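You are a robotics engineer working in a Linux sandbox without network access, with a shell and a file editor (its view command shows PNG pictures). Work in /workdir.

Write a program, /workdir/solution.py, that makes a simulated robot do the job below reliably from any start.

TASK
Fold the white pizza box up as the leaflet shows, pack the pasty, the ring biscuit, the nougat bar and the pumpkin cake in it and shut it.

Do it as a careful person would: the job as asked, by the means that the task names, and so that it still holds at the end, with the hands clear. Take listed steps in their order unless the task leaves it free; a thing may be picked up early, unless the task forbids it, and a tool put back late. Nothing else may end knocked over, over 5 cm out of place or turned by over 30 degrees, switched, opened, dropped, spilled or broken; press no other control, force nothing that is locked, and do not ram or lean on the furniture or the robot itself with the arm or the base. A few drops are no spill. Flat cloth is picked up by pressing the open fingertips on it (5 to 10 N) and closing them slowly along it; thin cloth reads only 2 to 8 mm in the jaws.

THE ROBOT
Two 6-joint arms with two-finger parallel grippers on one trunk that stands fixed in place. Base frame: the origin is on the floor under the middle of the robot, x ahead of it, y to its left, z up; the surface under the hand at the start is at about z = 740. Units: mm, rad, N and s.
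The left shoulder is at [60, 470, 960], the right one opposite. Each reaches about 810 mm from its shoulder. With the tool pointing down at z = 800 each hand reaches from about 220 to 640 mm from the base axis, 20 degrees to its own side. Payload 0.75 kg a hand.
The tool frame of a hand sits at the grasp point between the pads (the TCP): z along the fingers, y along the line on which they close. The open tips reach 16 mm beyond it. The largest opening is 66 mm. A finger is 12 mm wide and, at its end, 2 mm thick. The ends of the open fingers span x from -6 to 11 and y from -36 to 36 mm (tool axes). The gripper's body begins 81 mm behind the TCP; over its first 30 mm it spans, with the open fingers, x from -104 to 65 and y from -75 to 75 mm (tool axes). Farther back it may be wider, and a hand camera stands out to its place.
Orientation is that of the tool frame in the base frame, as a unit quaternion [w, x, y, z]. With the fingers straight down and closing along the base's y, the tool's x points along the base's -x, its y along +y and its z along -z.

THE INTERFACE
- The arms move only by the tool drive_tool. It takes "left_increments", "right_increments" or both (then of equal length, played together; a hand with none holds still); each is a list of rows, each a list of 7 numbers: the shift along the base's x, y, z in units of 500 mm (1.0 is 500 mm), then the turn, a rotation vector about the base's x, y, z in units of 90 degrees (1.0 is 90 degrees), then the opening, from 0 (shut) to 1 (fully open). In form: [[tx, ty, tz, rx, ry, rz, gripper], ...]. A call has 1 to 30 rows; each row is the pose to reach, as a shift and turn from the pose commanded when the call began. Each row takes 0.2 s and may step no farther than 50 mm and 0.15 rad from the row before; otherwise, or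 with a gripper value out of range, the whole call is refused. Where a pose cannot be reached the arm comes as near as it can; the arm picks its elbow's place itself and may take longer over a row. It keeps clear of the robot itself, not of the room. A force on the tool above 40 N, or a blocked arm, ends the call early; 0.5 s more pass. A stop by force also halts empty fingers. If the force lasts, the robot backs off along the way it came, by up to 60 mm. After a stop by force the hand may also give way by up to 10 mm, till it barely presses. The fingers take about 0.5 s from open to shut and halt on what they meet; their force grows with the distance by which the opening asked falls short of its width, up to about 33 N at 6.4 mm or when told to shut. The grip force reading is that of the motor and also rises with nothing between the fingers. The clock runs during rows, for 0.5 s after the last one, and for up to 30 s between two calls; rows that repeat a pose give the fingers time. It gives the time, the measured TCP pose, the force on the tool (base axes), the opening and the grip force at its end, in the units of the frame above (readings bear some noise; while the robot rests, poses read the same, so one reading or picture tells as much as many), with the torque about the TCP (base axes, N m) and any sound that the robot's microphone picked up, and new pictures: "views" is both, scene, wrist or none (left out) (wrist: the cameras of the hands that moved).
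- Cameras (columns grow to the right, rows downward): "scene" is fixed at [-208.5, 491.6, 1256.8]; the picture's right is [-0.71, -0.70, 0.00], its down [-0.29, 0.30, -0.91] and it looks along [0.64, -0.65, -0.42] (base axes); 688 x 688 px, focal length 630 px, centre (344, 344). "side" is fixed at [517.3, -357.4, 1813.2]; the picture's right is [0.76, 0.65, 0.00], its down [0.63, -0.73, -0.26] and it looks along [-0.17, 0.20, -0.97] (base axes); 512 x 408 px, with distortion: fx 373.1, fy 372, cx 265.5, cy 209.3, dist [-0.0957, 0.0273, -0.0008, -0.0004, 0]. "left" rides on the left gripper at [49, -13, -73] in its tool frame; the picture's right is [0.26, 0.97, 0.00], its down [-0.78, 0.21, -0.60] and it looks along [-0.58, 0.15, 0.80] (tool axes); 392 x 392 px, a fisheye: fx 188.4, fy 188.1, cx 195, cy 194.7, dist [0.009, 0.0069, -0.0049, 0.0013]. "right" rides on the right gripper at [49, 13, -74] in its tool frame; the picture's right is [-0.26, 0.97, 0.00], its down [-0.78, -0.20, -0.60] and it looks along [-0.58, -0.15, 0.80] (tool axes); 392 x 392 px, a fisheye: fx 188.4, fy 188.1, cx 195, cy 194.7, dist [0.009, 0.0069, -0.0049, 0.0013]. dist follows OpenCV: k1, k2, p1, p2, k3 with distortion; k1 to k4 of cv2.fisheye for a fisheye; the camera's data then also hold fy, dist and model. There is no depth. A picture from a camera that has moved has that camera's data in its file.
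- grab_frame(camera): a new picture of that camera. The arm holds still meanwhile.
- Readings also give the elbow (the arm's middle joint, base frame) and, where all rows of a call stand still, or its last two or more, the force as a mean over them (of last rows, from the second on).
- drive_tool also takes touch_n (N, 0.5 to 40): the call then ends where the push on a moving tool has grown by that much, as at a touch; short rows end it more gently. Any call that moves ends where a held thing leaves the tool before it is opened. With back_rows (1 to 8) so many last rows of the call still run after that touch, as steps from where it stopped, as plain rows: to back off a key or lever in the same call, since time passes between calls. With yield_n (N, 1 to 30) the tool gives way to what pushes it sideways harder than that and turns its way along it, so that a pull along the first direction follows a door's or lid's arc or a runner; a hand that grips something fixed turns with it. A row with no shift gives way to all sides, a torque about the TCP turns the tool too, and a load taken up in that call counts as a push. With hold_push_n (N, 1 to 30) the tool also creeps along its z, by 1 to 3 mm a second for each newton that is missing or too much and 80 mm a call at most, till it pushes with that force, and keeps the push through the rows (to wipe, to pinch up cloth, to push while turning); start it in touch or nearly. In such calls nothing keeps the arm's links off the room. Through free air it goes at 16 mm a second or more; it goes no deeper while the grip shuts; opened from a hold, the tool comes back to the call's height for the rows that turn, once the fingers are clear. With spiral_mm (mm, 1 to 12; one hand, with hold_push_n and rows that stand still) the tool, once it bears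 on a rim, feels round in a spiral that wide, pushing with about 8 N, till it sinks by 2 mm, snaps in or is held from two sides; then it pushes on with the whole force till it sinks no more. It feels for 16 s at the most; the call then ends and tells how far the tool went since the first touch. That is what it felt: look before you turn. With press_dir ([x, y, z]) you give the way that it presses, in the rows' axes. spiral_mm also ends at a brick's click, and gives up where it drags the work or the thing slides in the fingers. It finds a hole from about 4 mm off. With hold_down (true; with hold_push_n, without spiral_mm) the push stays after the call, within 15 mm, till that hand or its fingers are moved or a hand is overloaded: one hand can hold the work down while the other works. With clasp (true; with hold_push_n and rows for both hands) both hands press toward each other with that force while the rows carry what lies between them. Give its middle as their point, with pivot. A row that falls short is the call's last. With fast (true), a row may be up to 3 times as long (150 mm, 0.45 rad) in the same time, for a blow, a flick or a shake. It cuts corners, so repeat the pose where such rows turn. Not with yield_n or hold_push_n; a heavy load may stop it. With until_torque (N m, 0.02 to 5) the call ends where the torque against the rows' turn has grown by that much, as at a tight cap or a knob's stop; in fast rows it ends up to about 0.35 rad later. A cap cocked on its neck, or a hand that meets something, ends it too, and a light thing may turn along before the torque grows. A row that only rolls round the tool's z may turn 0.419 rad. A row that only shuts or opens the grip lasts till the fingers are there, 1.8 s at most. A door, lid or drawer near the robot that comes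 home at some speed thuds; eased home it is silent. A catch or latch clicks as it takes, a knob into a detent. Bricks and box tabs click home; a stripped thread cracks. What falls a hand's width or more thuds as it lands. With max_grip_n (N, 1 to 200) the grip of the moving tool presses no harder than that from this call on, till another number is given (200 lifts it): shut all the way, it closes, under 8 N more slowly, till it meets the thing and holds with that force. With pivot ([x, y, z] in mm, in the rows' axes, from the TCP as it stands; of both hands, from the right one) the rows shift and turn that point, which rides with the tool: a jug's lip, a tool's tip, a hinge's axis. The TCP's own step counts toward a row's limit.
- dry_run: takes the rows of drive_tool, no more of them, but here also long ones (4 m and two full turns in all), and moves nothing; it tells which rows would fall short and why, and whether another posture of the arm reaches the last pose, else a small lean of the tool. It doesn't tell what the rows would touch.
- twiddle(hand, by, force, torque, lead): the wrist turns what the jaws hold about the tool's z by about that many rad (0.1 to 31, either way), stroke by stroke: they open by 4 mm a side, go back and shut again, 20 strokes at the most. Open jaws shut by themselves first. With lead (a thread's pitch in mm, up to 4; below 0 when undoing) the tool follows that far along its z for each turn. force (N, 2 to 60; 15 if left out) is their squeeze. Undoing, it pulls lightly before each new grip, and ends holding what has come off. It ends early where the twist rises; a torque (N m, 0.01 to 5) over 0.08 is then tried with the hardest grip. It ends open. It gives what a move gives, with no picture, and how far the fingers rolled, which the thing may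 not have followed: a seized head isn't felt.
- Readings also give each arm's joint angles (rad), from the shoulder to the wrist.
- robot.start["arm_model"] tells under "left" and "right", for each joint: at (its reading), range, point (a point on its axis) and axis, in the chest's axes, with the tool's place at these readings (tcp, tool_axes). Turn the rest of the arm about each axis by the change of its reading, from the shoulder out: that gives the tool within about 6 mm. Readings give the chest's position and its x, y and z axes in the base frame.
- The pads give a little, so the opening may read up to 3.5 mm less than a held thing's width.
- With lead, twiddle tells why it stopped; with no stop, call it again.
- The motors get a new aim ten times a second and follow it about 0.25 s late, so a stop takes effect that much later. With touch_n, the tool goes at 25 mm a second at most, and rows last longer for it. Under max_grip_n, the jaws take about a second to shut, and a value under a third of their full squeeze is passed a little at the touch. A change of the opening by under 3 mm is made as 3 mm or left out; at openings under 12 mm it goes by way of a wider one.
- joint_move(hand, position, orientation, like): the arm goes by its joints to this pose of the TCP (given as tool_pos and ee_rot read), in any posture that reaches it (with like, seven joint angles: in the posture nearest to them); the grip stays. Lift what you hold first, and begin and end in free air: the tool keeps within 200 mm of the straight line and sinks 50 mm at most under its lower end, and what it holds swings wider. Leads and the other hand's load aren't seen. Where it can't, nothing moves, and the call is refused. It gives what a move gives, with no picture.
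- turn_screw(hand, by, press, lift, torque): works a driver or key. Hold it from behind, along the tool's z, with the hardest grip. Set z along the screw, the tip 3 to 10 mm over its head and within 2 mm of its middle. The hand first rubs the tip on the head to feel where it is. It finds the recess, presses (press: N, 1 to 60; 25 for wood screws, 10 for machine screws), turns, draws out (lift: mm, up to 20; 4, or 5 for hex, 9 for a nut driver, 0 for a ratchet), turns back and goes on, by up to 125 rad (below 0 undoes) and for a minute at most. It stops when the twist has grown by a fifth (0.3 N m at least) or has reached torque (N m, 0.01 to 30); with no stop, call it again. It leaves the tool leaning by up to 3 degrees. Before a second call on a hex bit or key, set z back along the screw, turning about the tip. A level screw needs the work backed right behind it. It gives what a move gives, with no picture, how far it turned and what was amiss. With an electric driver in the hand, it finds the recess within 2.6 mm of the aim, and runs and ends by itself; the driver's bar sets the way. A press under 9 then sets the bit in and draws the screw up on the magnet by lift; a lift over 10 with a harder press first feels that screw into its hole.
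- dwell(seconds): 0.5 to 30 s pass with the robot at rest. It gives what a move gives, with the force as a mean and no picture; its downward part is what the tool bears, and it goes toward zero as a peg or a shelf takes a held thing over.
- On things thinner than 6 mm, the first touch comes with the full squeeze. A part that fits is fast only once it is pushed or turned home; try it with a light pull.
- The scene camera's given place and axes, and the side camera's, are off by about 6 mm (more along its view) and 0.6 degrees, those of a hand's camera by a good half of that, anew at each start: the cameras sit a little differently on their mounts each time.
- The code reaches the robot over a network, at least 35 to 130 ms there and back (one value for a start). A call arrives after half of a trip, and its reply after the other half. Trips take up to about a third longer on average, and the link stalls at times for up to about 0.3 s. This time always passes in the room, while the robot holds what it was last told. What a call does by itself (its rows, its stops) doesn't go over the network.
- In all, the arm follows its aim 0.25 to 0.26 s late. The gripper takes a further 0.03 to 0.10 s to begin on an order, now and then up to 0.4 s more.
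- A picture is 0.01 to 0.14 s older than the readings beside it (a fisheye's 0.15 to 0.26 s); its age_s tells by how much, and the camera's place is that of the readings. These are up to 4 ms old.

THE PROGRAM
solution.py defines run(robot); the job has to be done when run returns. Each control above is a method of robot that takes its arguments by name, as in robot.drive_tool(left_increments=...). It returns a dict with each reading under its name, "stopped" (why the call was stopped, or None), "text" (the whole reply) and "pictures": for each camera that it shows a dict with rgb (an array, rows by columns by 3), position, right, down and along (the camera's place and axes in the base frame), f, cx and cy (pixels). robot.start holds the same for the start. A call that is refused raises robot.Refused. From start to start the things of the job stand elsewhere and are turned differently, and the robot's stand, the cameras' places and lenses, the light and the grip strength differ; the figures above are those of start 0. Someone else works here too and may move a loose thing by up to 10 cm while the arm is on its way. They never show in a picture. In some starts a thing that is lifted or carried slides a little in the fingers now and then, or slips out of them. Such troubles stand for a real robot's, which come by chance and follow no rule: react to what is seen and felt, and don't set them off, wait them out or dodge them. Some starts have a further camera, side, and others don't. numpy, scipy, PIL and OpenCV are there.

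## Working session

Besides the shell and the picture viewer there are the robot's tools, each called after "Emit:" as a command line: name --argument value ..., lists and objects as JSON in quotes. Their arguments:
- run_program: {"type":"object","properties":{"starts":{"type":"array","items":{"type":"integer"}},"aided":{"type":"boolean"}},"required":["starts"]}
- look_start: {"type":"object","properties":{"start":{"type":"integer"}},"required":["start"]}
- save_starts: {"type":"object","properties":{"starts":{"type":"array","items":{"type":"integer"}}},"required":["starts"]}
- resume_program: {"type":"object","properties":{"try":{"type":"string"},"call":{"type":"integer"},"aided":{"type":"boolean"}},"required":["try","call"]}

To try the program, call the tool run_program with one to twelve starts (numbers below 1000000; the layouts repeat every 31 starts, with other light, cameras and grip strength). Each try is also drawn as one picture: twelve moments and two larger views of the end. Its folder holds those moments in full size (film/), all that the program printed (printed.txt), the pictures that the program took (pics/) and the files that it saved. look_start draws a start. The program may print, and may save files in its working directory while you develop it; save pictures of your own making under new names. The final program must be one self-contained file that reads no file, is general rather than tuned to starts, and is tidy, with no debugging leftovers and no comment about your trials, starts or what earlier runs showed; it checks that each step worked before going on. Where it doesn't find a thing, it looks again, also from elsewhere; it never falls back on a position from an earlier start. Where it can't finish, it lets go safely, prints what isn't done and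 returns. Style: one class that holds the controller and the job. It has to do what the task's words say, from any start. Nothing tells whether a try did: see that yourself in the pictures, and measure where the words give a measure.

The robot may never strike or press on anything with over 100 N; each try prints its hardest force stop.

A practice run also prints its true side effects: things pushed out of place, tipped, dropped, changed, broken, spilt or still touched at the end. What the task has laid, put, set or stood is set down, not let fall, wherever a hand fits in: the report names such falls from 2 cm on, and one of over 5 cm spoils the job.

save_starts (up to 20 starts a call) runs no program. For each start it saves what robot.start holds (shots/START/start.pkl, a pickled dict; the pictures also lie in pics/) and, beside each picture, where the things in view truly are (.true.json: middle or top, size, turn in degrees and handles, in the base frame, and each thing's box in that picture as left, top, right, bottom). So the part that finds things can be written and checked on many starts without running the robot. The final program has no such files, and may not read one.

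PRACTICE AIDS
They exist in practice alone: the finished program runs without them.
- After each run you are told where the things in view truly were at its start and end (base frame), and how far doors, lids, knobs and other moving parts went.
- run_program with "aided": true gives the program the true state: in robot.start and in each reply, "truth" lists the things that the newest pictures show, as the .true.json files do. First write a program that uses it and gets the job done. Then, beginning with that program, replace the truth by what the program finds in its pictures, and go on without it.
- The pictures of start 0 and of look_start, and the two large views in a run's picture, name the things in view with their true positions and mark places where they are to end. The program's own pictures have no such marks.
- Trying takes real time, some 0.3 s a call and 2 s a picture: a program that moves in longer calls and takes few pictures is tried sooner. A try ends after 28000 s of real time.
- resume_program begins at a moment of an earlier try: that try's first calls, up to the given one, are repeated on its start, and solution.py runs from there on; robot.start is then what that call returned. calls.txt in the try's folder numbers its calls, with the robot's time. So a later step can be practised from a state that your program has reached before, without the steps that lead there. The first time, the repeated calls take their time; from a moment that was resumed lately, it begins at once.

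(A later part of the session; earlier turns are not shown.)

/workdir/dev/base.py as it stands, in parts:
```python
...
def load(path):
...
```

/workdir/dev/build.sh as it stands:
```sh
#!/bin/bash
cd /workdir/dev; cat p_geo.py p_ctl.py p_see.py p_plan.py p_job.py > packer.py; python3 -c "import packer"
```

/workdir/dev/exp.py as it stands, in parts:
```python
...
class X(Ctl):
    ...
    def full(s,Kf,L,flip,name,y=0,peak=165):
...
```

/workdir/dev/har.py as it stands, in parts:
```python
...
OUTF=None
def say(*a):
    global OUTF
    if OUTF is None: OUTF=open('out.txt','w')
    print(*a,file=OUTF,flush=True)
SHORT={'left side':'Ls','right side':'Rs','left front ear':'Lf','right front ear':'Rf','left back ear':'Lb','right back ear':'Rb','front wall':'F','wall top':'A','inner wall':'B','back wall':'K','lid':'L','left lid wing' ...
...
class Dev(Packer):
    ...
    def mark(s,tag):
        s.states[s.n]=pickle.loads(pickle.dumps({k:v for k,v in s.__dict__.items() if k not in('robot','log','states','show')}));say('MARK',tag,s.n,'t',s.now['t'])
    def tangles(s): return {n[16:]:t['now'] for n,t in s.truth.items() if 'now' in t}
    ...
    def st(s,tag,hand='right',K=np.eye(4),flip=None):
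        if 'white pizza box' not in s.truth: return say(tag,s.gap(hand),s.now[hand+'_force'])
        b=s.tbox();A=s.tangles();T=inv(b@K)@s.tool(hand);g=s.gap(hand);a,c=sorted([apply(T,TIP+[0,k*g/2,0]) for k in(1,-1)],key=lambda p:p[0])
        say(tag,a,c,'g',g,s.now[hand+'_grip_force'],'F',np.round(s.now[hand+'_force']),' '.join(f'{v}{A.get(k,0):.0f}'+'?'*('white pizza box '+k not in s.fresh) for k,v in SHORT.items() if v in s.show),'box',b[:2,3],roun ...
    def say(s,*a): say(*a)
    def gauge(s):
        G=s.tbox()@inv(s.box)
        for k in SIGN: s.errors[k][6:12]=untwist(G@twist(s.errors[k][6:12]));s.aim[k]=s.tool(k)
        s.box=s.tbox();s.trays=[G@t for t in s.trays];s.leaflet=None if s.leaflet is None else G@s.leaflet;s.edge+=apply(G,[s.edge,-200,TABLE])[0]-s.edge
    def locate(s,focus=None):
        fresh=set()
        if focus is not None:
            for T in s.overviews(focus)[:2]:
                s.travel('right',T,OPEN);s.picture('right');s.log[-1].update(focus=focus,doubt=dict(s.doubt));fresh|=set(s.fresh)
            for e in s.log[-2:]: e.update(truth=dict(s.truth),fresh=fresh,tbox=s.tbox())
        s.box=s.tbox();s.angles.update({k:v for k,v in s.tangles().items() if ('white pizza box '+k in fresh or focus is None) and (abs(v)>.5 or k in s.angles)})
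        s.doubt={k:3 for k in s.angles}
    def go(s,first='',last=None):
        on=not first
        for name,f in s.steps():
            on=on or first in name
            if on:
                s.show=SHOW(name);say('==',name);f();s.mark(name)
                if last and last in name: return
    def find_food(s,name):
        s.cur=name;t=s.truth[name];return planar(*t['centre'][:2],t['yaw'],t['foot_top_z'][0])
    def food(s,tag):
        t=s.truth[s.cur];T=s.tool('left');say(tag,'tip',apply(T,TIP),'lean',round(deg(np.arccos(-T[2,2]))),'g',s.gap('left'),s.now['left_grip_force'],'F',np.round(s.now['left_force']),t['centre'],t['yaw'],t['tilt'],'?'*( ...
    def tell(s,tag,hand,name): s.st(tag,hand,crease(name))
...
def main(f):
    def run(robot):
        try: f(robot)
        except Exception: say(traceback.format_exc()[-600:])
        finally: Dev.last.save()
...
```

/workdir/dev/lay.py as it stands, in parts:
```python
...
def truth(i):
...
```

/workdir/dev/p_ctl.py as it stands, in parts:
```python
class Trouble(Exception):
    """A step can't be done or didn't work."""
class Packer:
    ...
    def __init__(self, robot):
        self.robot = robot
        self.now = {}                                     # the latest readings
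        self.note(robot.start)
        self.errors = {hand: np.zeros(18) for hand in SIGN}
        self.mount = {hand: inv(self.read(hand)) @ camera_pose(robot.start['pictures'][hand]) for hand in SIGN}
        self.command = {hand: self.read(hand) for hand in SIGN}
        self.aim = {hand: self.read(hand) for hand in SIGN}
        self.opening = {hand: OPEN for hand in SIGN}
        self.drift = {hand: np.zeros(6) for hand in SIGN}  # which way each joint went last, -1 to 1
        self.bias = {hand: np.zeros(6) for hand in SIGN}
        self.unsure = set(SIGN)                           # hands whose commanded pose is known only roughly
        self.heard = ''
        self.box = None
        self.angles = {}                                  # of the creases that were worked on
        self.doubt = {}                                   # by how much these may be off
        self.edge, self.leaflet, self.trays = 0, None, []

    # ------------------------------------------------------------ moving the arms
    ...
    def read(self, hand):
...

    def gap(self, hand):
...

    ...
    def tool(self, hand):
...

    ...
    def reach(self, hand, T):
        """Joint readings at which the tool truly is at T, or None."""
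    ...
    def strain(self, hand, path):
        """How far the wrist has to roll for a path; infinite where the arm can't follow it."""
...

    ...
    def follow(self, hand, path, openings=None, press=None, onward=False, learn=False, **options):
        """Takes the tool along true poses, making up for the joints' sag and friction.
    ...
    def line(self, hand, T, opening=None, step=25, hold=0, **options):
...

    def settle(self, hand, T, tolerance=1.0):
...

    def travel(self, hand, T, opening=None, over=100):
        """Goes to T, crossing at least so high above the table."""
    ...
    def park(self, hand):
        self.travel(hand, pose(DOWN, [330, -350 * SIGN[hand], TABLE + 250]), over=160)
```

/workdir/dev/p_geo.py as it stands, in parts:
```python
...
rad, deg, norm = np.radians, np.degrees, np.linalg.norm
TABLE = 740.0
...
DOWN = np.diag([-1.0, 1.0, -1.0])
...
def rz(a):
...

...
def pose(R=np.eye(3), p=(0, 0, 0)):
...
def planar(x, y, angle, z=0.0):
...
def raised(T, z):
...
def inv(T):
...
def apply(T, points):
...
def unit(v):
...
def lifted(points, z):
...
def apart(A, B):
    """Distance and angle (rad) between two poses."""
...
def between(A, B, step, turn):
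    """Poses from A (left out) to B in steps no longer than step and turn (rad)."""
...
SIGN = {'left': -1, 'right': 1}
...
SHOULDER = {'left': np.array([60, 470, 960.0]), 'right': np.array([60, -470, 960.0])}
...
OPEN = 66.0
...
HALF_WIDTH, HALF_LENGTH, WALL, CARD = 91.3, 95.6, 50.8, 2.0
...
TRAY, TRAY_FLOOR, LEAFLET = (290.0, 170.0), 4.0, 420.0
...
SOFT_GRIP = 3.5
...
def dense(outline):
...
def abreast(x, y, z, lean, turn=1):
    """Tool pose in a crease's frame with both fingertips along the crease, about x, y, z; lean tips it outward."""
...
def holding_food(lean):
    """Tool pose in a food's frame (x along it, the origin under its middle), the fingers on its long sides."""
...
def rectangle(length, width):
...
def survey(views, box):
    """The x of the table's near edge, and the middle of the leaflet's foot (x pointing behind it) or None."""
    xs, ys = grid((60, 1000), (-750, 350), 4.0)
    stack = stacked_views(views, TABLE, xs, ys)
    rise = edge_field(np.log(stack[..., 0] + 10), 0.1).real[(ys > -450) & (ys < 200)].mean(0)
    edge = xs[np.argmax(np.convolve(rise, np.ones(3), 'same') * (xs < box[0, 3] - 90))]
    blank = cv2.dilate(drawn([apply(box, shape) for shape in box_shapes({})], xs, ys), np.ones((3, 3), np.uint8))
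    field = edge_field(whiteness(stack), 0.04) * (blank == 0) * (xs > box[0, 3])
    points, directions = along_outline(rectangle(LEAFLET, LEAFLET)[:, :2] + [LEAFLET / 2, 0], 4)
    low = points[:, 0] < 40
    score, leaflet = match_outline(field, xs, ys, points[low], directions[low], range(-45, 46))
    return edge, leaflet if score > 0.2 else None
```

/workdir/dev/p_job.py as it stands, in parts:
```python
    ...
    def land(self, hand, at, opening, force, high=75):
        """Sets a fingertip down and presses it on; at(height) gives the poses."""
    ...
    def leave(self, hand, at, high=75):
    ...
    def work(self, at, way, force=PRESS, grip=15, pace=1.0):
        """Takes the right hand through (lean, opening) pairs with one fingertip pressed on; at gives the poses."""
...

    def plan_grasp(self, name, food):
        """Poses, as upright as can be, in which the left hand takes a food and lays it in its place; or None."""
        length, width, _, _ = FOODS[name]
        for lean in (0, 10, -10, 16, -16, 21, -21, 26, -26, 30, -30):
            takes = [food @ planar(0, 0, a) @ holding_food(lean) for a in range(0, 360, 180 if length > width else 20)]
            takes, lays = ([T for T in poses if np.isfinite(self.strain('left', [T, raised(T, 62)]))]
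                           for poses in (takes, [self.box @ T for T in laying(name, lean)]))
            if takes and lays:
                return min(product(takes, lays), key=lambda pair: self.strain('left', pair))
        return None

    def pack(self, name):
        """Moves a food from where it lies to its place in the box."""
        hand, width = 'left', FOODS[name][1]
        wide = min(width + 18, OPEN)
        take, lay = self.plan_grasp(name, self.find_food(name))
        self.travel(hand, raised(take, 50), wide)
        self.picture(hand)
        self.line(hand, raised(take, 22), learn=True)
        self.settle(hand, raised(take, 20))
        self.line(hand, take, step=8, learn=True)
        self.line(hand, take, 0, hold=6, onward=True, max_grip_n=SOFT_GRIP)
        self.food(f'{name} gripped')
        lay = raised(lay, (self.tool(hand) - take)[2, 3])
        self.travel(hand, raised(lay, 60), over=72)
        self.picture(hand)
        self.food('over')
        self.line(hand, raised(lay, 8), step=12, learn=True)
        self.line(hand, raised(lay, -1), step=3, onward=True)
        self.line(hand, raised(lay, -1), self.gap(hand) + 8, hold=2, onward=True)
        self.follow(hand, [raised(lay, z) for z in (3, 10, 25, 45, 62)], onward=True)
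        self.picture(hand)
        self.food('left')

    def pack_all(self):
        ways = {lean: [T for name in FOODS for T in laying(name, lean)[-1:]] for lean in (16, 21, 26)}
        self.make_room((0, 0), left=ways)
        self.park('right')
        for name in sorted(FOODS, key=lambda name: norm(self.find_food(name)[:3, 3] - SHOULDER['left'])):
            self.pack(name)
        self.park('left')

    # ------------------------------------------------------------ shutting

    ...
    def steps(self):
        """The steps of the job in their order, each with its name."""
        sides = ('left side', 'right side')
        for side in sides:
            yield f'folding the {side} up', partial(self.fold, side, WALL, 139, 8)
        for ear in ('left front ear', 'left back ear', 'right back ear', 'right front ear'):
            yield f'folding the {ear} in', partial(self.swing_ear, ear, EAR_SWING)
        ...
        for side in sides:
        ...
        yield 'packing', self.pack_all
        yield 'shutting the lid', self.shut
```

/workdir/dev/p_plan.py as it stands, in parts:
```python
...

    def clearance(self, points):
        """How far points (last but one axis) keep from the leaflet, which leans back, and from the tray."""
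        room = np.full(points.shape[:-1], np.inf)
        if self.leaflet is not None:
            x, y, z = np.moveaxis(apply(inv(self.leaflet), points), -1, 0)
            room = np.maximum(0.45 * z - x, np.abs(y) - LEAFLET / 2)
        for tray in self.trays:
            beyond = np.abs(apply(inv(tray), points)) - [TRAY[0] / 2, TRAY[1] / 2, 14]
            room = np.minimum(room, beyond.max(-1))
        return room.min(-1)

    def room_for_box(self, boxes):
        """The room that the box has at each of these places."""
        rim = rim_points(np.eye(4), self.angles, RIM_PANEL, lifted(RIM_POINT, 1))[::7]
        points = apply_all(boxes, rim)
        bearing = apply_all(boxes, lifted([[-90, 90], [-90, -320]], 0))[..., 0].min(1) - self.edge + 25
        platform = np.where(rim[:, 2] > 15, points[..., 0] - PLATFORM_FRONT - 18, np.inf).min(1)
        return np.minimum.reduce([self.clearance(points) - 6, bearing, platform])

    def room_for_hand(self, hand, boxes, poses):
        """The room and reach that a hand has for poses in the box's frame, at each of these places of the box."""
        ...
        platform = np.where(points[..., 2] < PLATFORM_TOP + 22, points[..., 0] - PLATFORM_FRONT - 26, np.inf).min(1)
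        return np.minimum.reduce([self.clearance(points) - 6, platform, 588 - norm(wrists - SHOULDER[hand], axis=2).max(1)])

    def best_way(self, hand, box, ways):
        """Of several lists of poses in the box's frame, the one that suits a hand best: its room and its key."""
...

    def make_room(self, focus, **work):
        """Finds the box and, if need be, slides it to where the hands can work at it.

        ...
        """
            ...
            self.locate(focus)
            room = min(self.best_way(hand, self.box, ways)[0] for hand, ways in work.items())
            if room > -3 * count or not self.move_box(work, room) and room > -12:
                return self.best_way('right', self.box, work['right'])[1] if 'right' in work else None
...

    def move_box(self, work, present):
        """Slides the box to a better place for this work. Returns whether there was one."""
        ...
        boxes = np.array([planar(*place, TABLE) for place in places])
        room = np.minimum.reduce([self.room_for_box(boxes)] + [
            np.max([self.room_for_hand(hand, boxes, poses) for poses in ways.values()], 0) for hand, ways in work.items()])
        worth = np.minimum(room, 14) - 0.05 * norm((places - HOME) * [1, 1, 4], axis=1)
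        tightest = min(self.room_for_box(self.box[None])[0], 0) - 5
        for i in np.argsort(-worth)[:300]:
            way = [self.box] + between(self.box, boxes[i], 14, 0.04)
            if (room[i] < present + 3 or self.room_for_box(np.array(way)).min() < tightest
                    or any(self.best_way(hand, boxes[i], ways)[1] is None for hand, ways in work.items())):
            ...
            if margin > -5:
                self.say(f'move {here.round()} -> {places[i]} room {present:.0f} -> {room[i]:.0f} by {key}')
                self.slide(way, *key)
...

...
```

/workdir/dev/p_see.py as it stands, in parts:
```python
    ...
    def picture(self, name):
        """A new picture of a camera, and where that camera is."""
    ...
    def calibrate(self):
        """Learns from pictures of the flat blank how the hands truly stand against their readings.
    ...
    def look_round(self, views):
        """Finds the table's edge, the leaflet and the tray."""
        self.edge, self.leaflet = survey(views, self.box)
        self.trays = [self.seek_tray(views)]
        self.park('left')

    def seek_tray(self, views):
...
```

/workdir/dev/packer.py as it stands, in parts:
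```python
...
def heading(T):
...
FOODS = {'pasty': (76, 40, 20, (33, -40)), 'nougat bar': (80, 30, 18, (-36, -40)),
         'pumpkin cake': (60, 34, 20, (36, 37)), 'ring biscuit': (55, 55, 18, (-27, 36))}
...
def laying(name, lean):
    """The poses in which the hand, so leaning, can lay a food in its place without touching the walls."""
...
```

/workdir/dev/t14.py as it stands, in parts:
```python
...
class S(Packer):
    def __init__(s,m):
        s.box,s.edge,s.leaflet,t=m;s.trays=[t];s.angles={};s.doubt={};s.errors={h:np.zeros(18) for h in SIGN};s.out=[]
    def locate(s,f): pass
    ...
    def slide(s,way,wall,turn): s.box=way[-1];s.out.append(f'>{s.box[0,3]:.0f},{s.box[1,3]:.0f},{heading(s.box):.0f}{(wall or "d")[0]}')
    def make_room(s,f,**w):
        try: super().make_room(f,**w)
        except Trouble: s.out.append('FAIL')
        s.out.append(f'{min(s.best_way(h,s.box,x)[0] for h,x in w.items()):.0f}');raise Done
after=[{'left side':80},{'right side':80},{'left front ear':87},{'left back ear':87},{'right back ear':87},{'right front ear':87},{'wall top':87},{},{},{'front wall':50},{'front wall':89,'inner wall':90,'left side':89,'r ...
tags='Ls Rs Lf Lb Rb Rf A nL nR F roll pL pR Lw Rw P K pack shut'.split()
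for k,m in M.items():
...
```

```bash
cd /workdir; cat > dev/t15.py <<'E'
import sys,pickle; sys.path.insert(0,'/workdir/dev')
from packer import *
np.set_printoptions(precision=2,suppress=True)
for n in FOODS:
    for lean in (0,10,-10,16,-16,21,-21,26,-26,30,-30):
        print(n[:5],lean,[ (np.round(T[:3,2],2)[1], round(T[1,0])) for T in laying(n,lean)],end=' | ')
    print()
E
python3 dev/t15.py | sed 's/np.float64//g'; cat runs/089_start1/out.txt | cut -c1-200 | head -30
```

```text
pasty 0 [((0.0), -1), ((0.0), 1)] | pasty 10 [((-0.17), -1), ((0.17), 1)] | pasty -10 [((0.17), -1), ((-0.17), 1)] | pasty 16 [((-0.28), -1), ((0.28), 1)] | pasty -16 [((0.28), -1), ((-0.28), 1)] | pasty 21 [((-0.36), -1), ((0.36), 1)] | pasty -21 [((0.36), -1), ((-0.36), 1)] | pasty 26 [((-0.44), -1)] | pasty -26 [((0.44), -1), ((-0.44), 1)] | pasty 30 [((-0.5), -1)] | pasty -30 [((-0.5), 1)] | 
nouga 0 [((0.0), -1), ((0.0), 1)] | nouga 10 [((-0.17), -1), ((0.17), 1)] | nouga -10 [((0.17), -1), ((-0.17), 1)] | nouga 16 [((-0.28), -1), ((0.28), 1)] | nouga -16 [((0.28), -1), ((-0.28), 1)] | nouga 21 [((-0.36), -1), ((0.36), 1)] | nouga -21 [((0.36), -1), ((-0.36), 1)] | nouga 26 [((-0.44), -1)] | nouga -26 [((0.44), -1), ((-0.44), 1)] | nouga 30 [((-0.5), -1)] | nouga -30 [((-0.5), 1)] | 
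pumpk 0 [((0.0), -1), ((0.0), 1)] | pumpk 10 [((-0.17), -1), ((0.17), 1)] | pumpk -10 [((0.17), -1), ((-0.17), 1)] | pumpk 16 [((-0.28), -1), ((0.28), 1)] | pumpk -16 [((0.28), -1), ((-0.28), 1)] | pumpk 21 [((-0.36), -1), ((0.36), 1)] | pumpk -21 [((0.36), -1), ((-0.36), 1)] | pumpk 26 [((0.44), 1)] | pumpk -26 [((0.44), -1), ((-0.44), 1)] | pumpk 30 [((0.5), 1)] | pumpk -30 [((0.5), -1)] | 
ring  0 [((0.0), -1), ((0.0), 1)] | ring  10 [((-0.17), -1), ((0.17), 1)] | ring  -10 [((0.17), -1), ((-0.17), 1)] | ring  16 [((-0.28), -1), ((0.28), 1)] | ring  -16 [((0.28), -1), ((-0.28), 1)] | ring  21 [((-0.36), -1), ((0.36), 1)] | ring  -21 [((0.36), -1), ((-0.36), 1)] | ring  26 [((0.44), 1)] | ring  -26 [((0.44), -1), ((-0.44), 1)] | ring  30 [] | ring  -30 [((0.5), -1), ((-0.5), 1)] | 
TEXT 448 left hand out of reach, approached as far as the arm can: row 22 (row 22: the arm would meet the robot's body; short by 16.0 mm and 0.0 rad)
TEXT 449 left hand out of reach, approached as far as the arm can: row 2 (row 2: the arm would meet the robot's body; short by 19.0 mm and 0.0 rad)
TEXT 450 left hand out of reach, approached as far as the arm can: row 1 (row 1: the arm would meet the robot's body; short by 7.0 mm and 0.0 rad)
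TEXT 451 left hand out of reach, approached as far as the arm can: row 1 (row 1: the arm would meet the robot's body; short by 8.0 mm and 0.0 rad)
TEXT 452 left hand out of reach, approached as far as the arm can: row 1 (row 1: the arm would meet the robot's body; short by 6.0 mm and 0.0 rad)
TEXT 454 left hand out of reach, approached as far as the arm can: row 3 (row 3: the arm would meet the robot's body; short by 11.0 mm and 0.017 rad)
10 [ 93.9 -85.9  26.2] [ 93.9 -87.5  26.2] g 1.6 16.2 F [-0. -0. -2.] K0 L0 Lw95 Rw88 P66 box [ 322.4 -100.6] 8
20 [ 92.  -86.6  41.5] [ 92.  -88.2  41.5] g 1.6 16.6 F [ 1.  1. -1.] K2 L2 Lw95 Rw88 P66 box [322.3 -94.3] 8
32 [ 88.4 -86.3  55.8] [ 88.4 -87.9  55.8] g 1.6 17.2 F [-1. -2.  0.] K4 L5 Lw95 Rw90 P66 box [320.9 -87.9] 8
45 [ 83.6 -86.6  71.3] [ 83.6 -88.2  71.3] g 1.6 16.9 F [-1. -2. -2.] K7 L9 Lw95 Rw90 P66 box [320.4 -77.4] 8
60 [ 78.5 -85.8  82.8] [ 78.5 -87.4  82.8] g 1.6 16.9 F [-2. -3. -0.] K10 L12 Lw95? Rw89 P66 box [318.9 -61.3] 7
75 [ 74.1 -86.9  86.8] [ 74.1 -88.5  86.8] g 1.6 16.3 F [1. 2. 1.] K12 L18 Lw95? Rw89 P66 box [316.6 -41.3] 7
85 [ 71.1 -86.5  85.9] [ 71.1 -88.1  85.9] g 1.6 16.8 F [-1. -1.  1.] K12 L24 Lw95? Rw89 P66 box [315.4 -30. ] 7
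raised [-32.2  78.3 143.2] [-32.  112.2 143.6] g 33.9 0.0 F [-1.  1. -1.] K-1 L6? Lw95 Rw90? P65 box [318.4 -79.2] 8
MARK raised 473 t 975.3
pasty down tip [499.5  80.8 745.2] lean 21 g 57.9 0.0 F [-1.  2. -1.] [497.0, 80.0, 754.0] -160.0 0  inbox [199.3 132.3  14. ]
gripped tip [499.4  81.1 745.2] lean 21 g 32.6 8.2 F [ 2. -3.  0.] [496.0, 80.0, 754.0] -160.0 0  inbox [198.3 132.5  14. ]
over tip [ 356.6 -120.1  809.5] lean 22 g 33.3 4.3 F [ 3. -4.  1.] [356.0, -117.0, 818.0] 98.0 1  inbox [ 31.9 -42.7  78. ]
low tip [ 357.8 -118.3  743.4] lean 21 g 33.3 3.9 F [ 4. -8.  2.] [357.0, -115.0, 753.0] 98.0 0  inbox [ 33.1 -40.9  13. ]
left tip [ 356.9 -117.4  807.5] lean 21 g 41.3 0.0 F [-0.  0. -1.] [355.0, -114.0, 753.0] 98.0 0  inbox [ 31.3 -39.6  13. ]
MARK pasty 490 t 1012.2
nougat bar down tip [449.  216.3 745. ] lean 16 g 48.3 0.0 F [-2.  0.  0.] [452.0, 218.0, 753.0] -167.0 0  inbox [174.3 275.3  13. ]
gripped tip [450.  217.  744.6] lean 16 g 24.3 7.0 F [ 2. -1. -1.] [452.0, 218.0, 753.0] -168.0 0  inbox [174.3 275.3  13. ]
over tip [ 289.1 -127.3  803.9] lean 16 g 25.0 4.5 F [ 3. -6.  1.] [288.0, -125.0, 812.0] -82.0 0  inbox [-36.6 -41.   72. ]
low tip [ 289.1 -126.1  744. ] lean 16 g 25.0 4.9 F [ 0. -1.  0.] [289.0, -124.0, 753.0] -82.0 0  inbox [-35.4 -40.2  13. ]
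left tip [ 289.8 -127.3  811. ] lean 17 g 33.0 0.1 F [ 2. -6. -0.] [289.0, -124.0, 751.0] -82.0 0  inbox [-35.4 -40.2  11. ]
MARK nougat bar 502 t 1036.9
pumpkin cake down tip [446.6 275.  747.1] lean 0 g 52.2 0.1 F [-1.  0. -1.] [446.0, 276.0, 754.0] -162.0 0  inbox [176.6 333.6  14. ]
gripped tip [449.  274.1 747.3] lean 0 g 29.8 3.0 F [ 1. -0. -1.] [448.0, 274.0, 754.0] -162.0 0  inbox [178.3 331.3  14. ]
over tip [349.4 -39.5 806.9] lean 0 g 29.8 2.8 F [ 1. -2. -0.] [349.0, -37.0, 814.0] 98.0 1  inbox [36.3 37.4 74. ]
```

```bash
cd /workdir; python3 - <<'E'
import re
p='dev/p_job.py';s=open(p).read()
a=s.index("    def plan_grasp");b=s.index("    # ------------------------------------------------------------ shutting")
new='''    def plan_grasp(self, name, food):
        """Poses, as upright as can be, in which the left hand takes a food and lays it in its place; or None."""
        length, width, _, _ = FOODS[name]
        for lean in (0, 10, -10, 16, -16, 21, -21, 26, -26, 30, -30):
            takes = [food @ planar(0, 0, a) @ holding_food(lean) for a in range(0, 360, 180 if length > width else 20)]
            takes, lays = ([T for T in poses if self.handy('left', [T, raised(T, 62)])]
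                           for poses in (takes, [self.box @ T for T in laying(name, lean)]))
            if takes and lays:
                return min(product(takes, lays), key=lambda pair: self.strain('left', pair))
        return None

    def slide_tray(self, shift):
        """Slides the tray with the left fingertips pressed on a free spot near its middle."""
        tray, move = self.trays[0], planar(*shift, 0)
        spots = apply(tray, lifted(list(product(range(-120, 121, 10), range(-60, 61, 10))), 0))
        for spot in sorted(spots, key=lambda spot: norm(spot - tray[:3, 3])):
            if any((np.abs(apply(inv(food), spot))[:2] < np.divide(FOODS[name][:2], 2) + 24).all()
                   for name, food in self.foods.items()):
                continue
            for turn in (1, -1):
                T = planar(*spot[:2], deg(np.arctan2(*(SHOULDER['left'] - spot)[1::-1])), TABLE) @ abreast(
                    0, 0, TRAY_FLOOR, 25, turn)
                if self.handy('left', [raised(T, 60), T, move @ T]):
                    self.land('left', partial(raised, T), 12, 10, 60)
                    self.follow('left', between(T, move @ T, 8, 1) + [move @ T], press=10)
                    self.leave('left', partial(raised, move @ T), 60)
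                    self.trays[0], self.drawn = move @ tray, self.drawn + shift
                    self.foods = {name: move @ food for name, food in self.foods.items()}
                    self.say('tray', spot, shift, self.trays[0][:2, 3], self.truth['baking sheet'])
                    return
        raise Trouble('the tray is out of reach')

    def draw_tray(self):
        """Draws the tray toward the left arm, past the box, till the farthest food is within reach."""
        way = max(((SHOULDER['left'] - food[:3, 3])[:2] for food in self.foods.values()), key=norm)
        rim = apply(self.box, rectangle(2 * HALF_WIDTH, 2 * HALF_LENGTH))
        for angle in (0, 15, 30, 45):
            shift = rz(-rad(angle))[:2, :2] @ unit(way) * np.clip(norm(way) - 590, 30, 130)
            if self.clearance(apply(planar(*-shift, 0), dense(rim))) > 8:
                break
        self.slide_tray(shift)

    def pack(self, name):
        """Moves a food from where it lies to its place in the box."""
        hand, width = 'left', FOODS[name][1]
        wide = min(width + 18, OPEN)
        for _ in range(3):
            plan = self.plan_grasp(name, self.find_food(name))
            if plan:
                break
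            self.draw_tray()
        take, lay = plan
        self.travel(hand, raised(take, 50), wide)
        self.picture(hand)
        self.line(hand, raised(take, 22), learn=True)
        self.settle(hand, raised(take, 20))
        self.line(hand, take, step=8, learn=True)
        self.line(hand, take, 0, hold=6, onward=True, max_grip_n=SOFT_GRIP)
        self.food(f'{name} gripped')
        lay = raised(lay, (self.tool(hand) - take)[2, 3])
        self.travel(hand, raised(lay, 60), over=72)
        self.picture(hand)
        self.food('over')
        self.line(hand, raised(lay, 8), step=12, learn=True)
        self.line(hand, raised(lay, -1), step=3, onward=True)
        self.line(hand, raised(lay, -1), self.gap(hand) + 8, hold=2, onward=True)
        self.follow(hand, [raised(lay, z) for z in (3, 10, 25, 45, 62)], onward=True)
        self.picture(hand)
        self.food('left')
        del self.foods[name]

    def pack_all(self):
        ways = {sign: [T for name, food in FOODS.items() for T in laying(name, sign * (26 if food[3][1] < 0 else 16))
                       if T[1, 2] < 0] for sign in (1, -1)}
        self.make_room((0, 0), left=ways)
        self.park('right')
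        self.find_foods()
        for name in sorted(FOODS, key=lambda name: norm(self.foods[name][:3, 3] - SHOULDER['left'])):
            self.pack(name)
        if norm(self.drawn) > 20:
            self.slide_tray(-self.drawn)
        self.park('left')

'''
s=s[:a]+new+s[b:]
open(p,'w').write(s)
p='dev/p_plan.py';s=open(p).read()
s=s.replace('''    def clearance(self, points):
        """How far points (last but one axis) keep from the leaflet, which leans back, and from the tray."""
        room = np.full(points.shape[:-1], np.inf)
        if self.leaflet is not None:
            x, y, z = np.moveaxis(apply(inv(self.leaflet), points), -1, 0)
            room = np.maximum(0.45 * z - x, np.abs(y) - LEAFLET / 2)
        for tray in self.trays:
            beyond = np.abs(apply(inv(tray), points)) - [TRAY[0] / 2, TRAY[1] / 2, 14]
            room = np.minimum(room, beyond.max(-1))
        return room.min(-1)
''','''    def off_tray(self, points):
        """How far points (last but one axis) keep from the tray."""
        return (np.abs(apply(inv(self.tray), points)) - [TRAY[0] / 2, TRAY[1] / 2, 14]).max(-1).min(-1)

    def off_leaflet(self, points):
        """How far points keep from the leaflet, which leans back."""
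        x, y, z = np.moveaxis(apply(inv(self.leaflet), points), -1, 0)
        return np.maximum(0.45 * z - x, np.abs(y) - LEAFLET / 2).min(-1)
''')
s=s.replace("return np.minimum.reduce([self.clearance(points) - 6, bearing, platform])","return np.minimum.reduce([self.off_tray(points) - 6, self.off_leaflet(points) - 6, bearing, platform])")
s=s.replace("return np.minimum.reduce([self.clearance(points) - 6, platform, 588 - norm(wrists - SHOULDER[hand], axis=2).max(1)])",
"""stretch = norm(wrists - SHOULDER[hand], axis=2).max(1)
        return np.minimum.reduce([self.off_leaflet(points) - 6, platform, 588 - stretch])

    def handy(self, hand, poses):
        \"\"\"Whether a hand has the reach and the room for poses in the base frame.\"\"\"
        return np.isfinite(self.strain(hand, poses)) and self.room_for_hand(hand, np.eye(4)[None], poses)[0] > -6""")
open(p,'w').write(s)
p='dev/p_job.py';s=open(p).read()
s=s.replace("self.trays[0]","self.tray").replace("self.clearance(apply(planar(*-shift, 0), dense(rim)))","self.off_tray(apply(planar(*-shift, 0), dense(rim)))")
open(p,'w').write(s)
p='dev/p_ctl.py';s=open(p).read()
s=s.replace("        self.edge, self.leaflet, self.trays = 0, None, []\n","""        self.edge, self.leaflet, self.tray = None, None, None
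        self.drawn = np.zeros(2)                          # how far the tray was drawn from its place
        self.foods = {}                                   # the poses of those that are still to be packed
""")
open(p,'w').write(s)
p='dev/p_see.py';s=open(p).read()
s=s.replace("self.trays = [self.seek_tray(views)]","self.tray = self.seek_tray(views)")
open(p,'w').write(s)
p='dev/p_geo.py';s=open(p).read()
s=s.replace("return edge, leaflet if score > 0.2 else None","return edge, leaflet if score > 0.2 else planar(xs[-1], 0, 0, TABLE)").replace("the middle of the leaflet's foot (x pointing behind it) or None.","the middle of the leaflet's foot (x pointing behind it), if it is near.")
open(p,'w').write(s)
p='dev/har.py';s=open(p).read()
s=s.replace("s.trays=[G@t for t in s.trays];s.leaflet=None if s.leaflet is None else G@s.leaflet","s.tray=G@s.tray;s.leaflet=G@s.leaflet")
s=s.replace("s.cur=name;t=s.truth[name];return planar(*t['centre'][:2],t['yaw'],t['foot_top_z'][0])","""s.cur=name;t=s.truth[name];s.foods[name]=planar(*t['centre'][:2],t['yaw'],t['foot_top_z'][0]);return s.foods[name]
    def find_foods(s):
        s.seek_tray([])
        for n in FOODS: s.find_food(n)""")
open(p,'w').write(s)
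p='dev/t14.py';s=open(p).read()
s=s.replace("s.trays=[t]","s.tray=t;s.leaflet=planar(999,0,0,TABLE) if s.leaflet is None else s.leaflet")
open(p,'w').write(s)
E
dev/build.sh; python3 dev/t14.py | sed 's/.* K:/K:/'; python3 -c "
import pickle
for k,m in pickle.load(open('dev/maps.pkl','rb')).items(): print(k,m[2] is None,end=';')"
```

```text
K:30 pack:>310,-88,-5f 4 shut:17 2s
K:23 pack:>320,-100,25f 1 shut:>400,-208,5f 40 2s
K:31 pack:>390,-28,5r 15 shut:109 1s
K:4 pack:>330,-76,5f 10 shut:49 2s
K:30 pack:>330,-76,5f 10 shut:49 1s
K:31 pack:>370,-64,5r 2 shut:89 1s
K:31 pack:>330,-76,5f 10 shut:49 1s
K:30 pack:>350,-64,10f 14 shut:54 1s
K:31 pack:>390,-40,10r 11 shut:94 1s
K:31 pack:FAIL -inf shut:38 4s
K:28 pack:FAIL -inf shut:25 4s
K:>400,-196,5f 30 pack:>330,-76,5f 10 shut:49 1s
0 False;11 False;13 False;17 False;20 False;23 False;24 False;27 False;29 False;3 False;30 False;7 False;
```

```bash
cd /workdir; python3 - <<'E'
import sys,pickle,json,glob; sys.path.insert(0,'dev')
from packer import *
for k,m in pickle.load(open('dev/maps.pkl','rb')).items(): print(k,'box',m[0][:2,3].round(),round(heading(m[0])),'edge',m[1],'leaf',m[2][:2,3].round(),round(heading(m[2])),'tray',m[3][:2,3].round(),round(heading(m[3])))
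for s in range(31):
    T={}
    for f in glob.glob(f'shots/{s}/pics/*.true.json'):
        d=json.load(open(f)); d=d['things'] if isinstance(d,dict) and 'things' in d else d
        for t in d: T[t['name']]=t
    t=T.get('baking sheet'); print(s,t and (t['centre'][:2],t['yaw']),end=' ')
E
```

```text
0 box [ 337. -264.] -5 edge 188.0 leaf [ 548. -298.] 11 tray [440. 146.] 82
11 box [ 344. -316.] 19 edge 200.0 leaf [ 552. -410.] 7 tray [416.  98.] 132
13 box [ 500. -225.] 17 edge 300.0 leaf [ 712. -126.] 7 tray [592. 218.] 2
17 box [ 353. -247.] -6 edge 156.0 leaf [ 520. -150.] -7 tray [456. 210.] 20
20 box [ 384. -194.] -16 edge 212.0 leaf [ 656. -182.] -3 tray [468. 242.] 8
23 box [ 460. -204.] -2 edge 296.0 leaf [ 688. -170.] -2 tray [404. 198.] 94
24 box [ 373. -106.] -34 edge 148.0 leaf [ 604. -142.] -14 tray [420. 210.] 12
27 box [ 397. -209.] -15 edge 248.0 leaf [ 668. -250.] -6 tray [596. 186.] 164
29 box [ 458. -167.] 19 edge 296.0 leaf [ 684. -258.] 0 tray [660. 238.] 30
3 box [ 460. -306.] 20 edge 296.0 leaf [ 744. -206.] -1 tray [532.  78.] 24
30 box [ 332. -325.] -24 edge 172.0 leaf [ 564. -346.] -12 tray [440.  74.] 4
7 box [ 340. -183.] -13 edge 208.0 leaf [ 588. -294.] 2 tray [568.  98.] 96
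0 None 1 ([470.0, 175.0], -164.0) 2 ([373.0, 206.0], 168.0) 3 None 4 None 5 ([464.0, 80.0], -98.0) 6 ([313.0, 240.0], 5.0) 7 None 8 ([350.0, 235.0], -163.0) 9 None 10 ([495.0, 244.0], 112.0) 11 ([416.0, 96.0], 43.0) 12 ([478.0, 96.0], 75.0) 13 None 14 ([457.0, 103.0], -83.0) 15 None 16 ([539.0, 230.0], 80.0) 17 ([465.0, 203.0], -70.0) 18 ([497.0, 143.0], -102.0) 19 None 20 ([458.0, 237.0], 97.0) 21 ([455.0, 145.0], 143.0) 22 ([362.0, 178.0], -72.0) 23 ([414.0, 188.0], -178.0) 24 ([428.0, 204.0], -78.0) 25 ([518.0, 251.0], -88.0) 26 ([451.0, 134.0], 83.0) 27 ([599.0, 178.0], -105.0) 28 ([494.0, 190.0], -121.0) 29 None 30 ([436.0, 69.0], 95.0) 
```

```bash
cd /workdir; python3 - <<'E'
p='dev/p_plan.py';s=open(p).read()
s=s.replace('''    def room_for_box(self, boxes):
        """The room that the box has at each of these places."""''','''    def room_for_box(self, boxes, overhang):
        """The room that the box has at each of these places, if it may stand out over the table's edge so far."""''')
s=s.replace("- self.edge + 25","- self.edge + overhang")
s=s.replace("def make_room(self, focus, **work):","def make_room(self, focus, overhang=0, **work):")
s=s.replace('''            room = min(self.best_way(hand, self.box, ways)[0] for hand, ways in work.items())
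            if room > -3 * count or not self.move_box(work, room) and room > -12:''','''            room = min(self.room_for_box(self.box[None], overhang)[0] + 6,
                       *(self.best_way(hand, self.box, ways)[0] for hand, ways in work.items()))
            if room > -3 * count or not self.move_box(work, room, overhang) and room > -12:''')
s=s.replace("def move_box(self, work, present):","def move_box(self, work, present, overhang):")
s=s.replace("[self.room_for_box(boxes)]","[self.room_for_box(boxes, overhang)]").replace("self.room_for_box(self.box[None])[0], 0)","self.room_for_box(self.box[None], overhang)[0], 0)").replace("self.room_for_box(np.array(way)).min()","self.room_for_box(np.array(way), overhang).min()")
open(p,'w').write(s)
p='dev/p_job.py';s=open(p).read()
a=s.index("    def pack_all");b=s.index("    # ------------------------------------------------------------ shutting")
s=s[:a]+'''    def pack_all(self):
        """Brings the box within the left hand's reach, packs the foods and leaves the tray where it was."""
        ways = {sign: [T for name, food in FOODS.items() for T in laying(name, sign * (26 if food[3][1] < 0 else 16))
                       if T[1, 2] < 0] for sign in (1, -1)}
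        self.find_foods()
        try:
            self.make_room((0, 0), 45, left=ways)
        except Trouble:
            self.draw_tray(110)
            self.make_room((0, 0), 45, left=ways)
        self.park('right')
        for name in sorted(FOODS, key=lambda name: norm(self.foods[name][:3, 3] - SHOULDER['left'])):
            self.pack(name)

    def put_tray_back(self):
        if norm(self.drawn) > 20:
            present, self.tray = self.tray, planar(*-self.drawn, 0) @ self.tray
            self.make_room((0, 0), right={0: [raised(np.eye(4), 100) @ pose(DOWN)]})
            self.tray = present
            self.slide_tray(-self.drawn)

'''+s[b:]
s=s.replace("def draw_tray(self):","def draw_tray(self, least=30):").replace("np.clip(norm(way) - 590, 30, 130)","np.clip(norm(way) - 590, least, 130)")
s=s.replace("        tray, move = self.tray, planar(*shift, 0)\n","        self.park('right')\n        tray, move = self.tray, planar(*shift, 0)\n")
s=s.replace("        yield 'shutting the lid'","        yield 'putting the tray back', self.put_tray_back\n        yield 'shutting the lid'")
open(p,'w').write(s)
p='dev/p_ctl.py';s=open(p).read()
s=s.replace('''        self.travel(hand, pose(DOWN, [330, -350 * SIGN[hand], TABLE + 250]), over=160)''','''        T = pose(DOWN, [330, -350 * SIGN[hand], TABLE + 250])
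        if apart(self.tool(hand), T)[0] > 30:
            self.travel(hand, T, over=160)''')
open(p,'w').write(s)
p='dev/har.py';s=open(p).read()
s=s.replace("        if focus is not None:\n","        if focus is not None:\n            s.park('left')\n")
open(p,'w').write(s)
p='dev/t14.py';s=open(p).read()
s=s.replace("def make_room(s,f,**w):\n        try: super().make_room(f,**w)","def find_foods(s): pass\n    def make_room(s,f,o=0,**w):\n        try: super().make_room(f,o,**w)").replace("s.out=[]","s.out=[];s.drawn=np.zeros(2)").replace("'lid':10},{},{}]","'lid':10},{},{},{}]").replace("pack shut","pack tray shut")
open(p,'w').write(s)
E
dev/build.sh; python3 dev/t14.py | sed -E 's/ [A-Za-z]+:[0-9]+//g'
```

```text
0 Rs:>400,-292,0l 18 roll:>380,-196,-5r 16 Rw:>400,-196,5r 48 pack:>310,-88,-5f 4 tray:shut:17 2s
11 Rs:>390,-280,0l 8 roll:>400,-208,0r 16 Lw:>380,-196,0r 23 pack:>320,-100,25f 1 tray:shut:>400,-208,5f 40 2s
13 Ls:>430,-208,17d 18 K:>410,-196,0f 27 pack:>380,-52,15r 11 tray:shut:>410,-196,-0r 32 1s
17 Ls:>340,-184,-6d 15 Rs:>370,-340,30l -0 Lb:>380,-208,-5r 19 Rw:>370,-196,5f 18 pack:>330,-76,5f 10 tray:shut:49 2s
20 Rw:>400,-196,5r 48 pack:>330,-76,5f 10 tray:shut:49 1s
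23 Lf:>400,-196,-0r 17 pack:>350,-64,-0l 9 tray:shut:>400,-196,-0l 38 2s
24 Ls:>420,-100,-34d 30 Lf:>400,-196,5r 22 Lw:>400,-196,-0r 41 pack:>330,-76,5f 10 tray:shut:49 1s
27 Ls:>440,-196,-15d 34 Lf:>400,-196,5r 22 Lw:>400,-196,0r 97 pack:>330,-76,5f 10 tray:shut:>400,-196,5f 50 2s
29 Ls:>430,-208,19d 17 K:>400,-196,0f 31 pack:>370,-52,10r 13 tray:shut:>400,-196,0r 38 1s
3 Ls:>450,-292,20d 39 roll:>400,-196,-0r 23 pack:FAIL -inf tray:shut:38 4s
30 Ls:>400,-244,-24d 20 roll:>400,-196,-5r 36 pack:FAIL -inf tray:shut:25 4s
7 Ls:>390,-256,-13d 35 roll:>400,-196,-0r 23 pack:>330,-76,5f 10 tray:shut:49 1s
```

```bash
cd /workdir; python3 - <<'E'
p='dev/har.py';s=open(p).read()
s=s.replace('''def say(*a):
    global OUTF
    if OUTF is None: OUTF=open('out.txt','w')
    print(*a,file=OUTF,flush=True)''','''def say(*a,brief=True):
    global OUTF
    if OUTF is None: OUTF=open('out.txt','w'),open('full.txt','w')
    for f in OUTF[not brief:]: print(*a,file=f,flush=True)
def detail(*a): say(*a,brief=False)''')
s=s.replace("        say(tag,a,c,'g'","        detail(tag,a,c,'g'").replace("return say(tag,s.gap(hand)","return detail(tag,s.gap(hand)").replace("T=s.tool('left');say(tag,'tip'","T=s.tool('left');detail(tag,'tip'")
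s=s.replace(";say('MARK',tag,s.n,'t',s.now['t'])",";A=s.tangles();say('#',tag,s.n,f\"t{s.now['t']:.0f}\",*[f'{v}{A.get(k,0):.0f}' for k,v in SHORT.items() if v in s.show])")
s=s.replace("say('==',name);f();s.mark(name)","detail('==',name);f();s.mark(''.join(w[:3].title() for w in name.split() if w!='the'))")
s=s.replace("except Exception: say(traceback.format_exc()[-600:])","except Trouble as e: say('TROUBLE',Dev.last.n,e,[f.name for f in traceback.extract_tb(e.__traceback__)][3:])\n        except Exception: say(traceback.format_exc()[-600:])")
open(p,'w').write(s)
p='dev/p_plan.py';s=open(p).read()
s=s.replace("self.say(f'move {here.round()} -> {places[i]} room {present:.0f} -> {room[i]:.0f} by {key}')","self.say(f'move {here.round()} {places[i]} {key[0]}')")
open(p,'w').write(s)
p='dev/p_job.py';s=open(p).read()
s=s.replace("self.truth['baking sheet'])","self.truth['baking sheet']['centre'], self.truth['baking sheet']['yaw'])")
open(p,'w').write(s)
E
cat > dev/f.sh <<'E'
#!/bin/bash
# f.sh RUN pattern [n]: detail lines of a run from the step matching pattern
cat /workdir/runs/$1/full.txt | sed -n "/== .*$2/,\$p" | head -${3:-30} | sed 's/  */ /g; s/\[ /[/g; s/\.0\b//g; s/\. / /g; s/\.\]/]/g; s/, / /g' | cut -c1-200
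E
chmod +x dev/f.sh; dev/build.sh
cat > solution.py <<'E'
import sys; sys.path.insert(0,'/workdir/dev')
from har import *
@main
def run(robot):
    c=Dev(robot); c.look_round(c.calibrate()); c.gauge(); c.mark('cal'); c.go()
E
```

```text
(no output)
```

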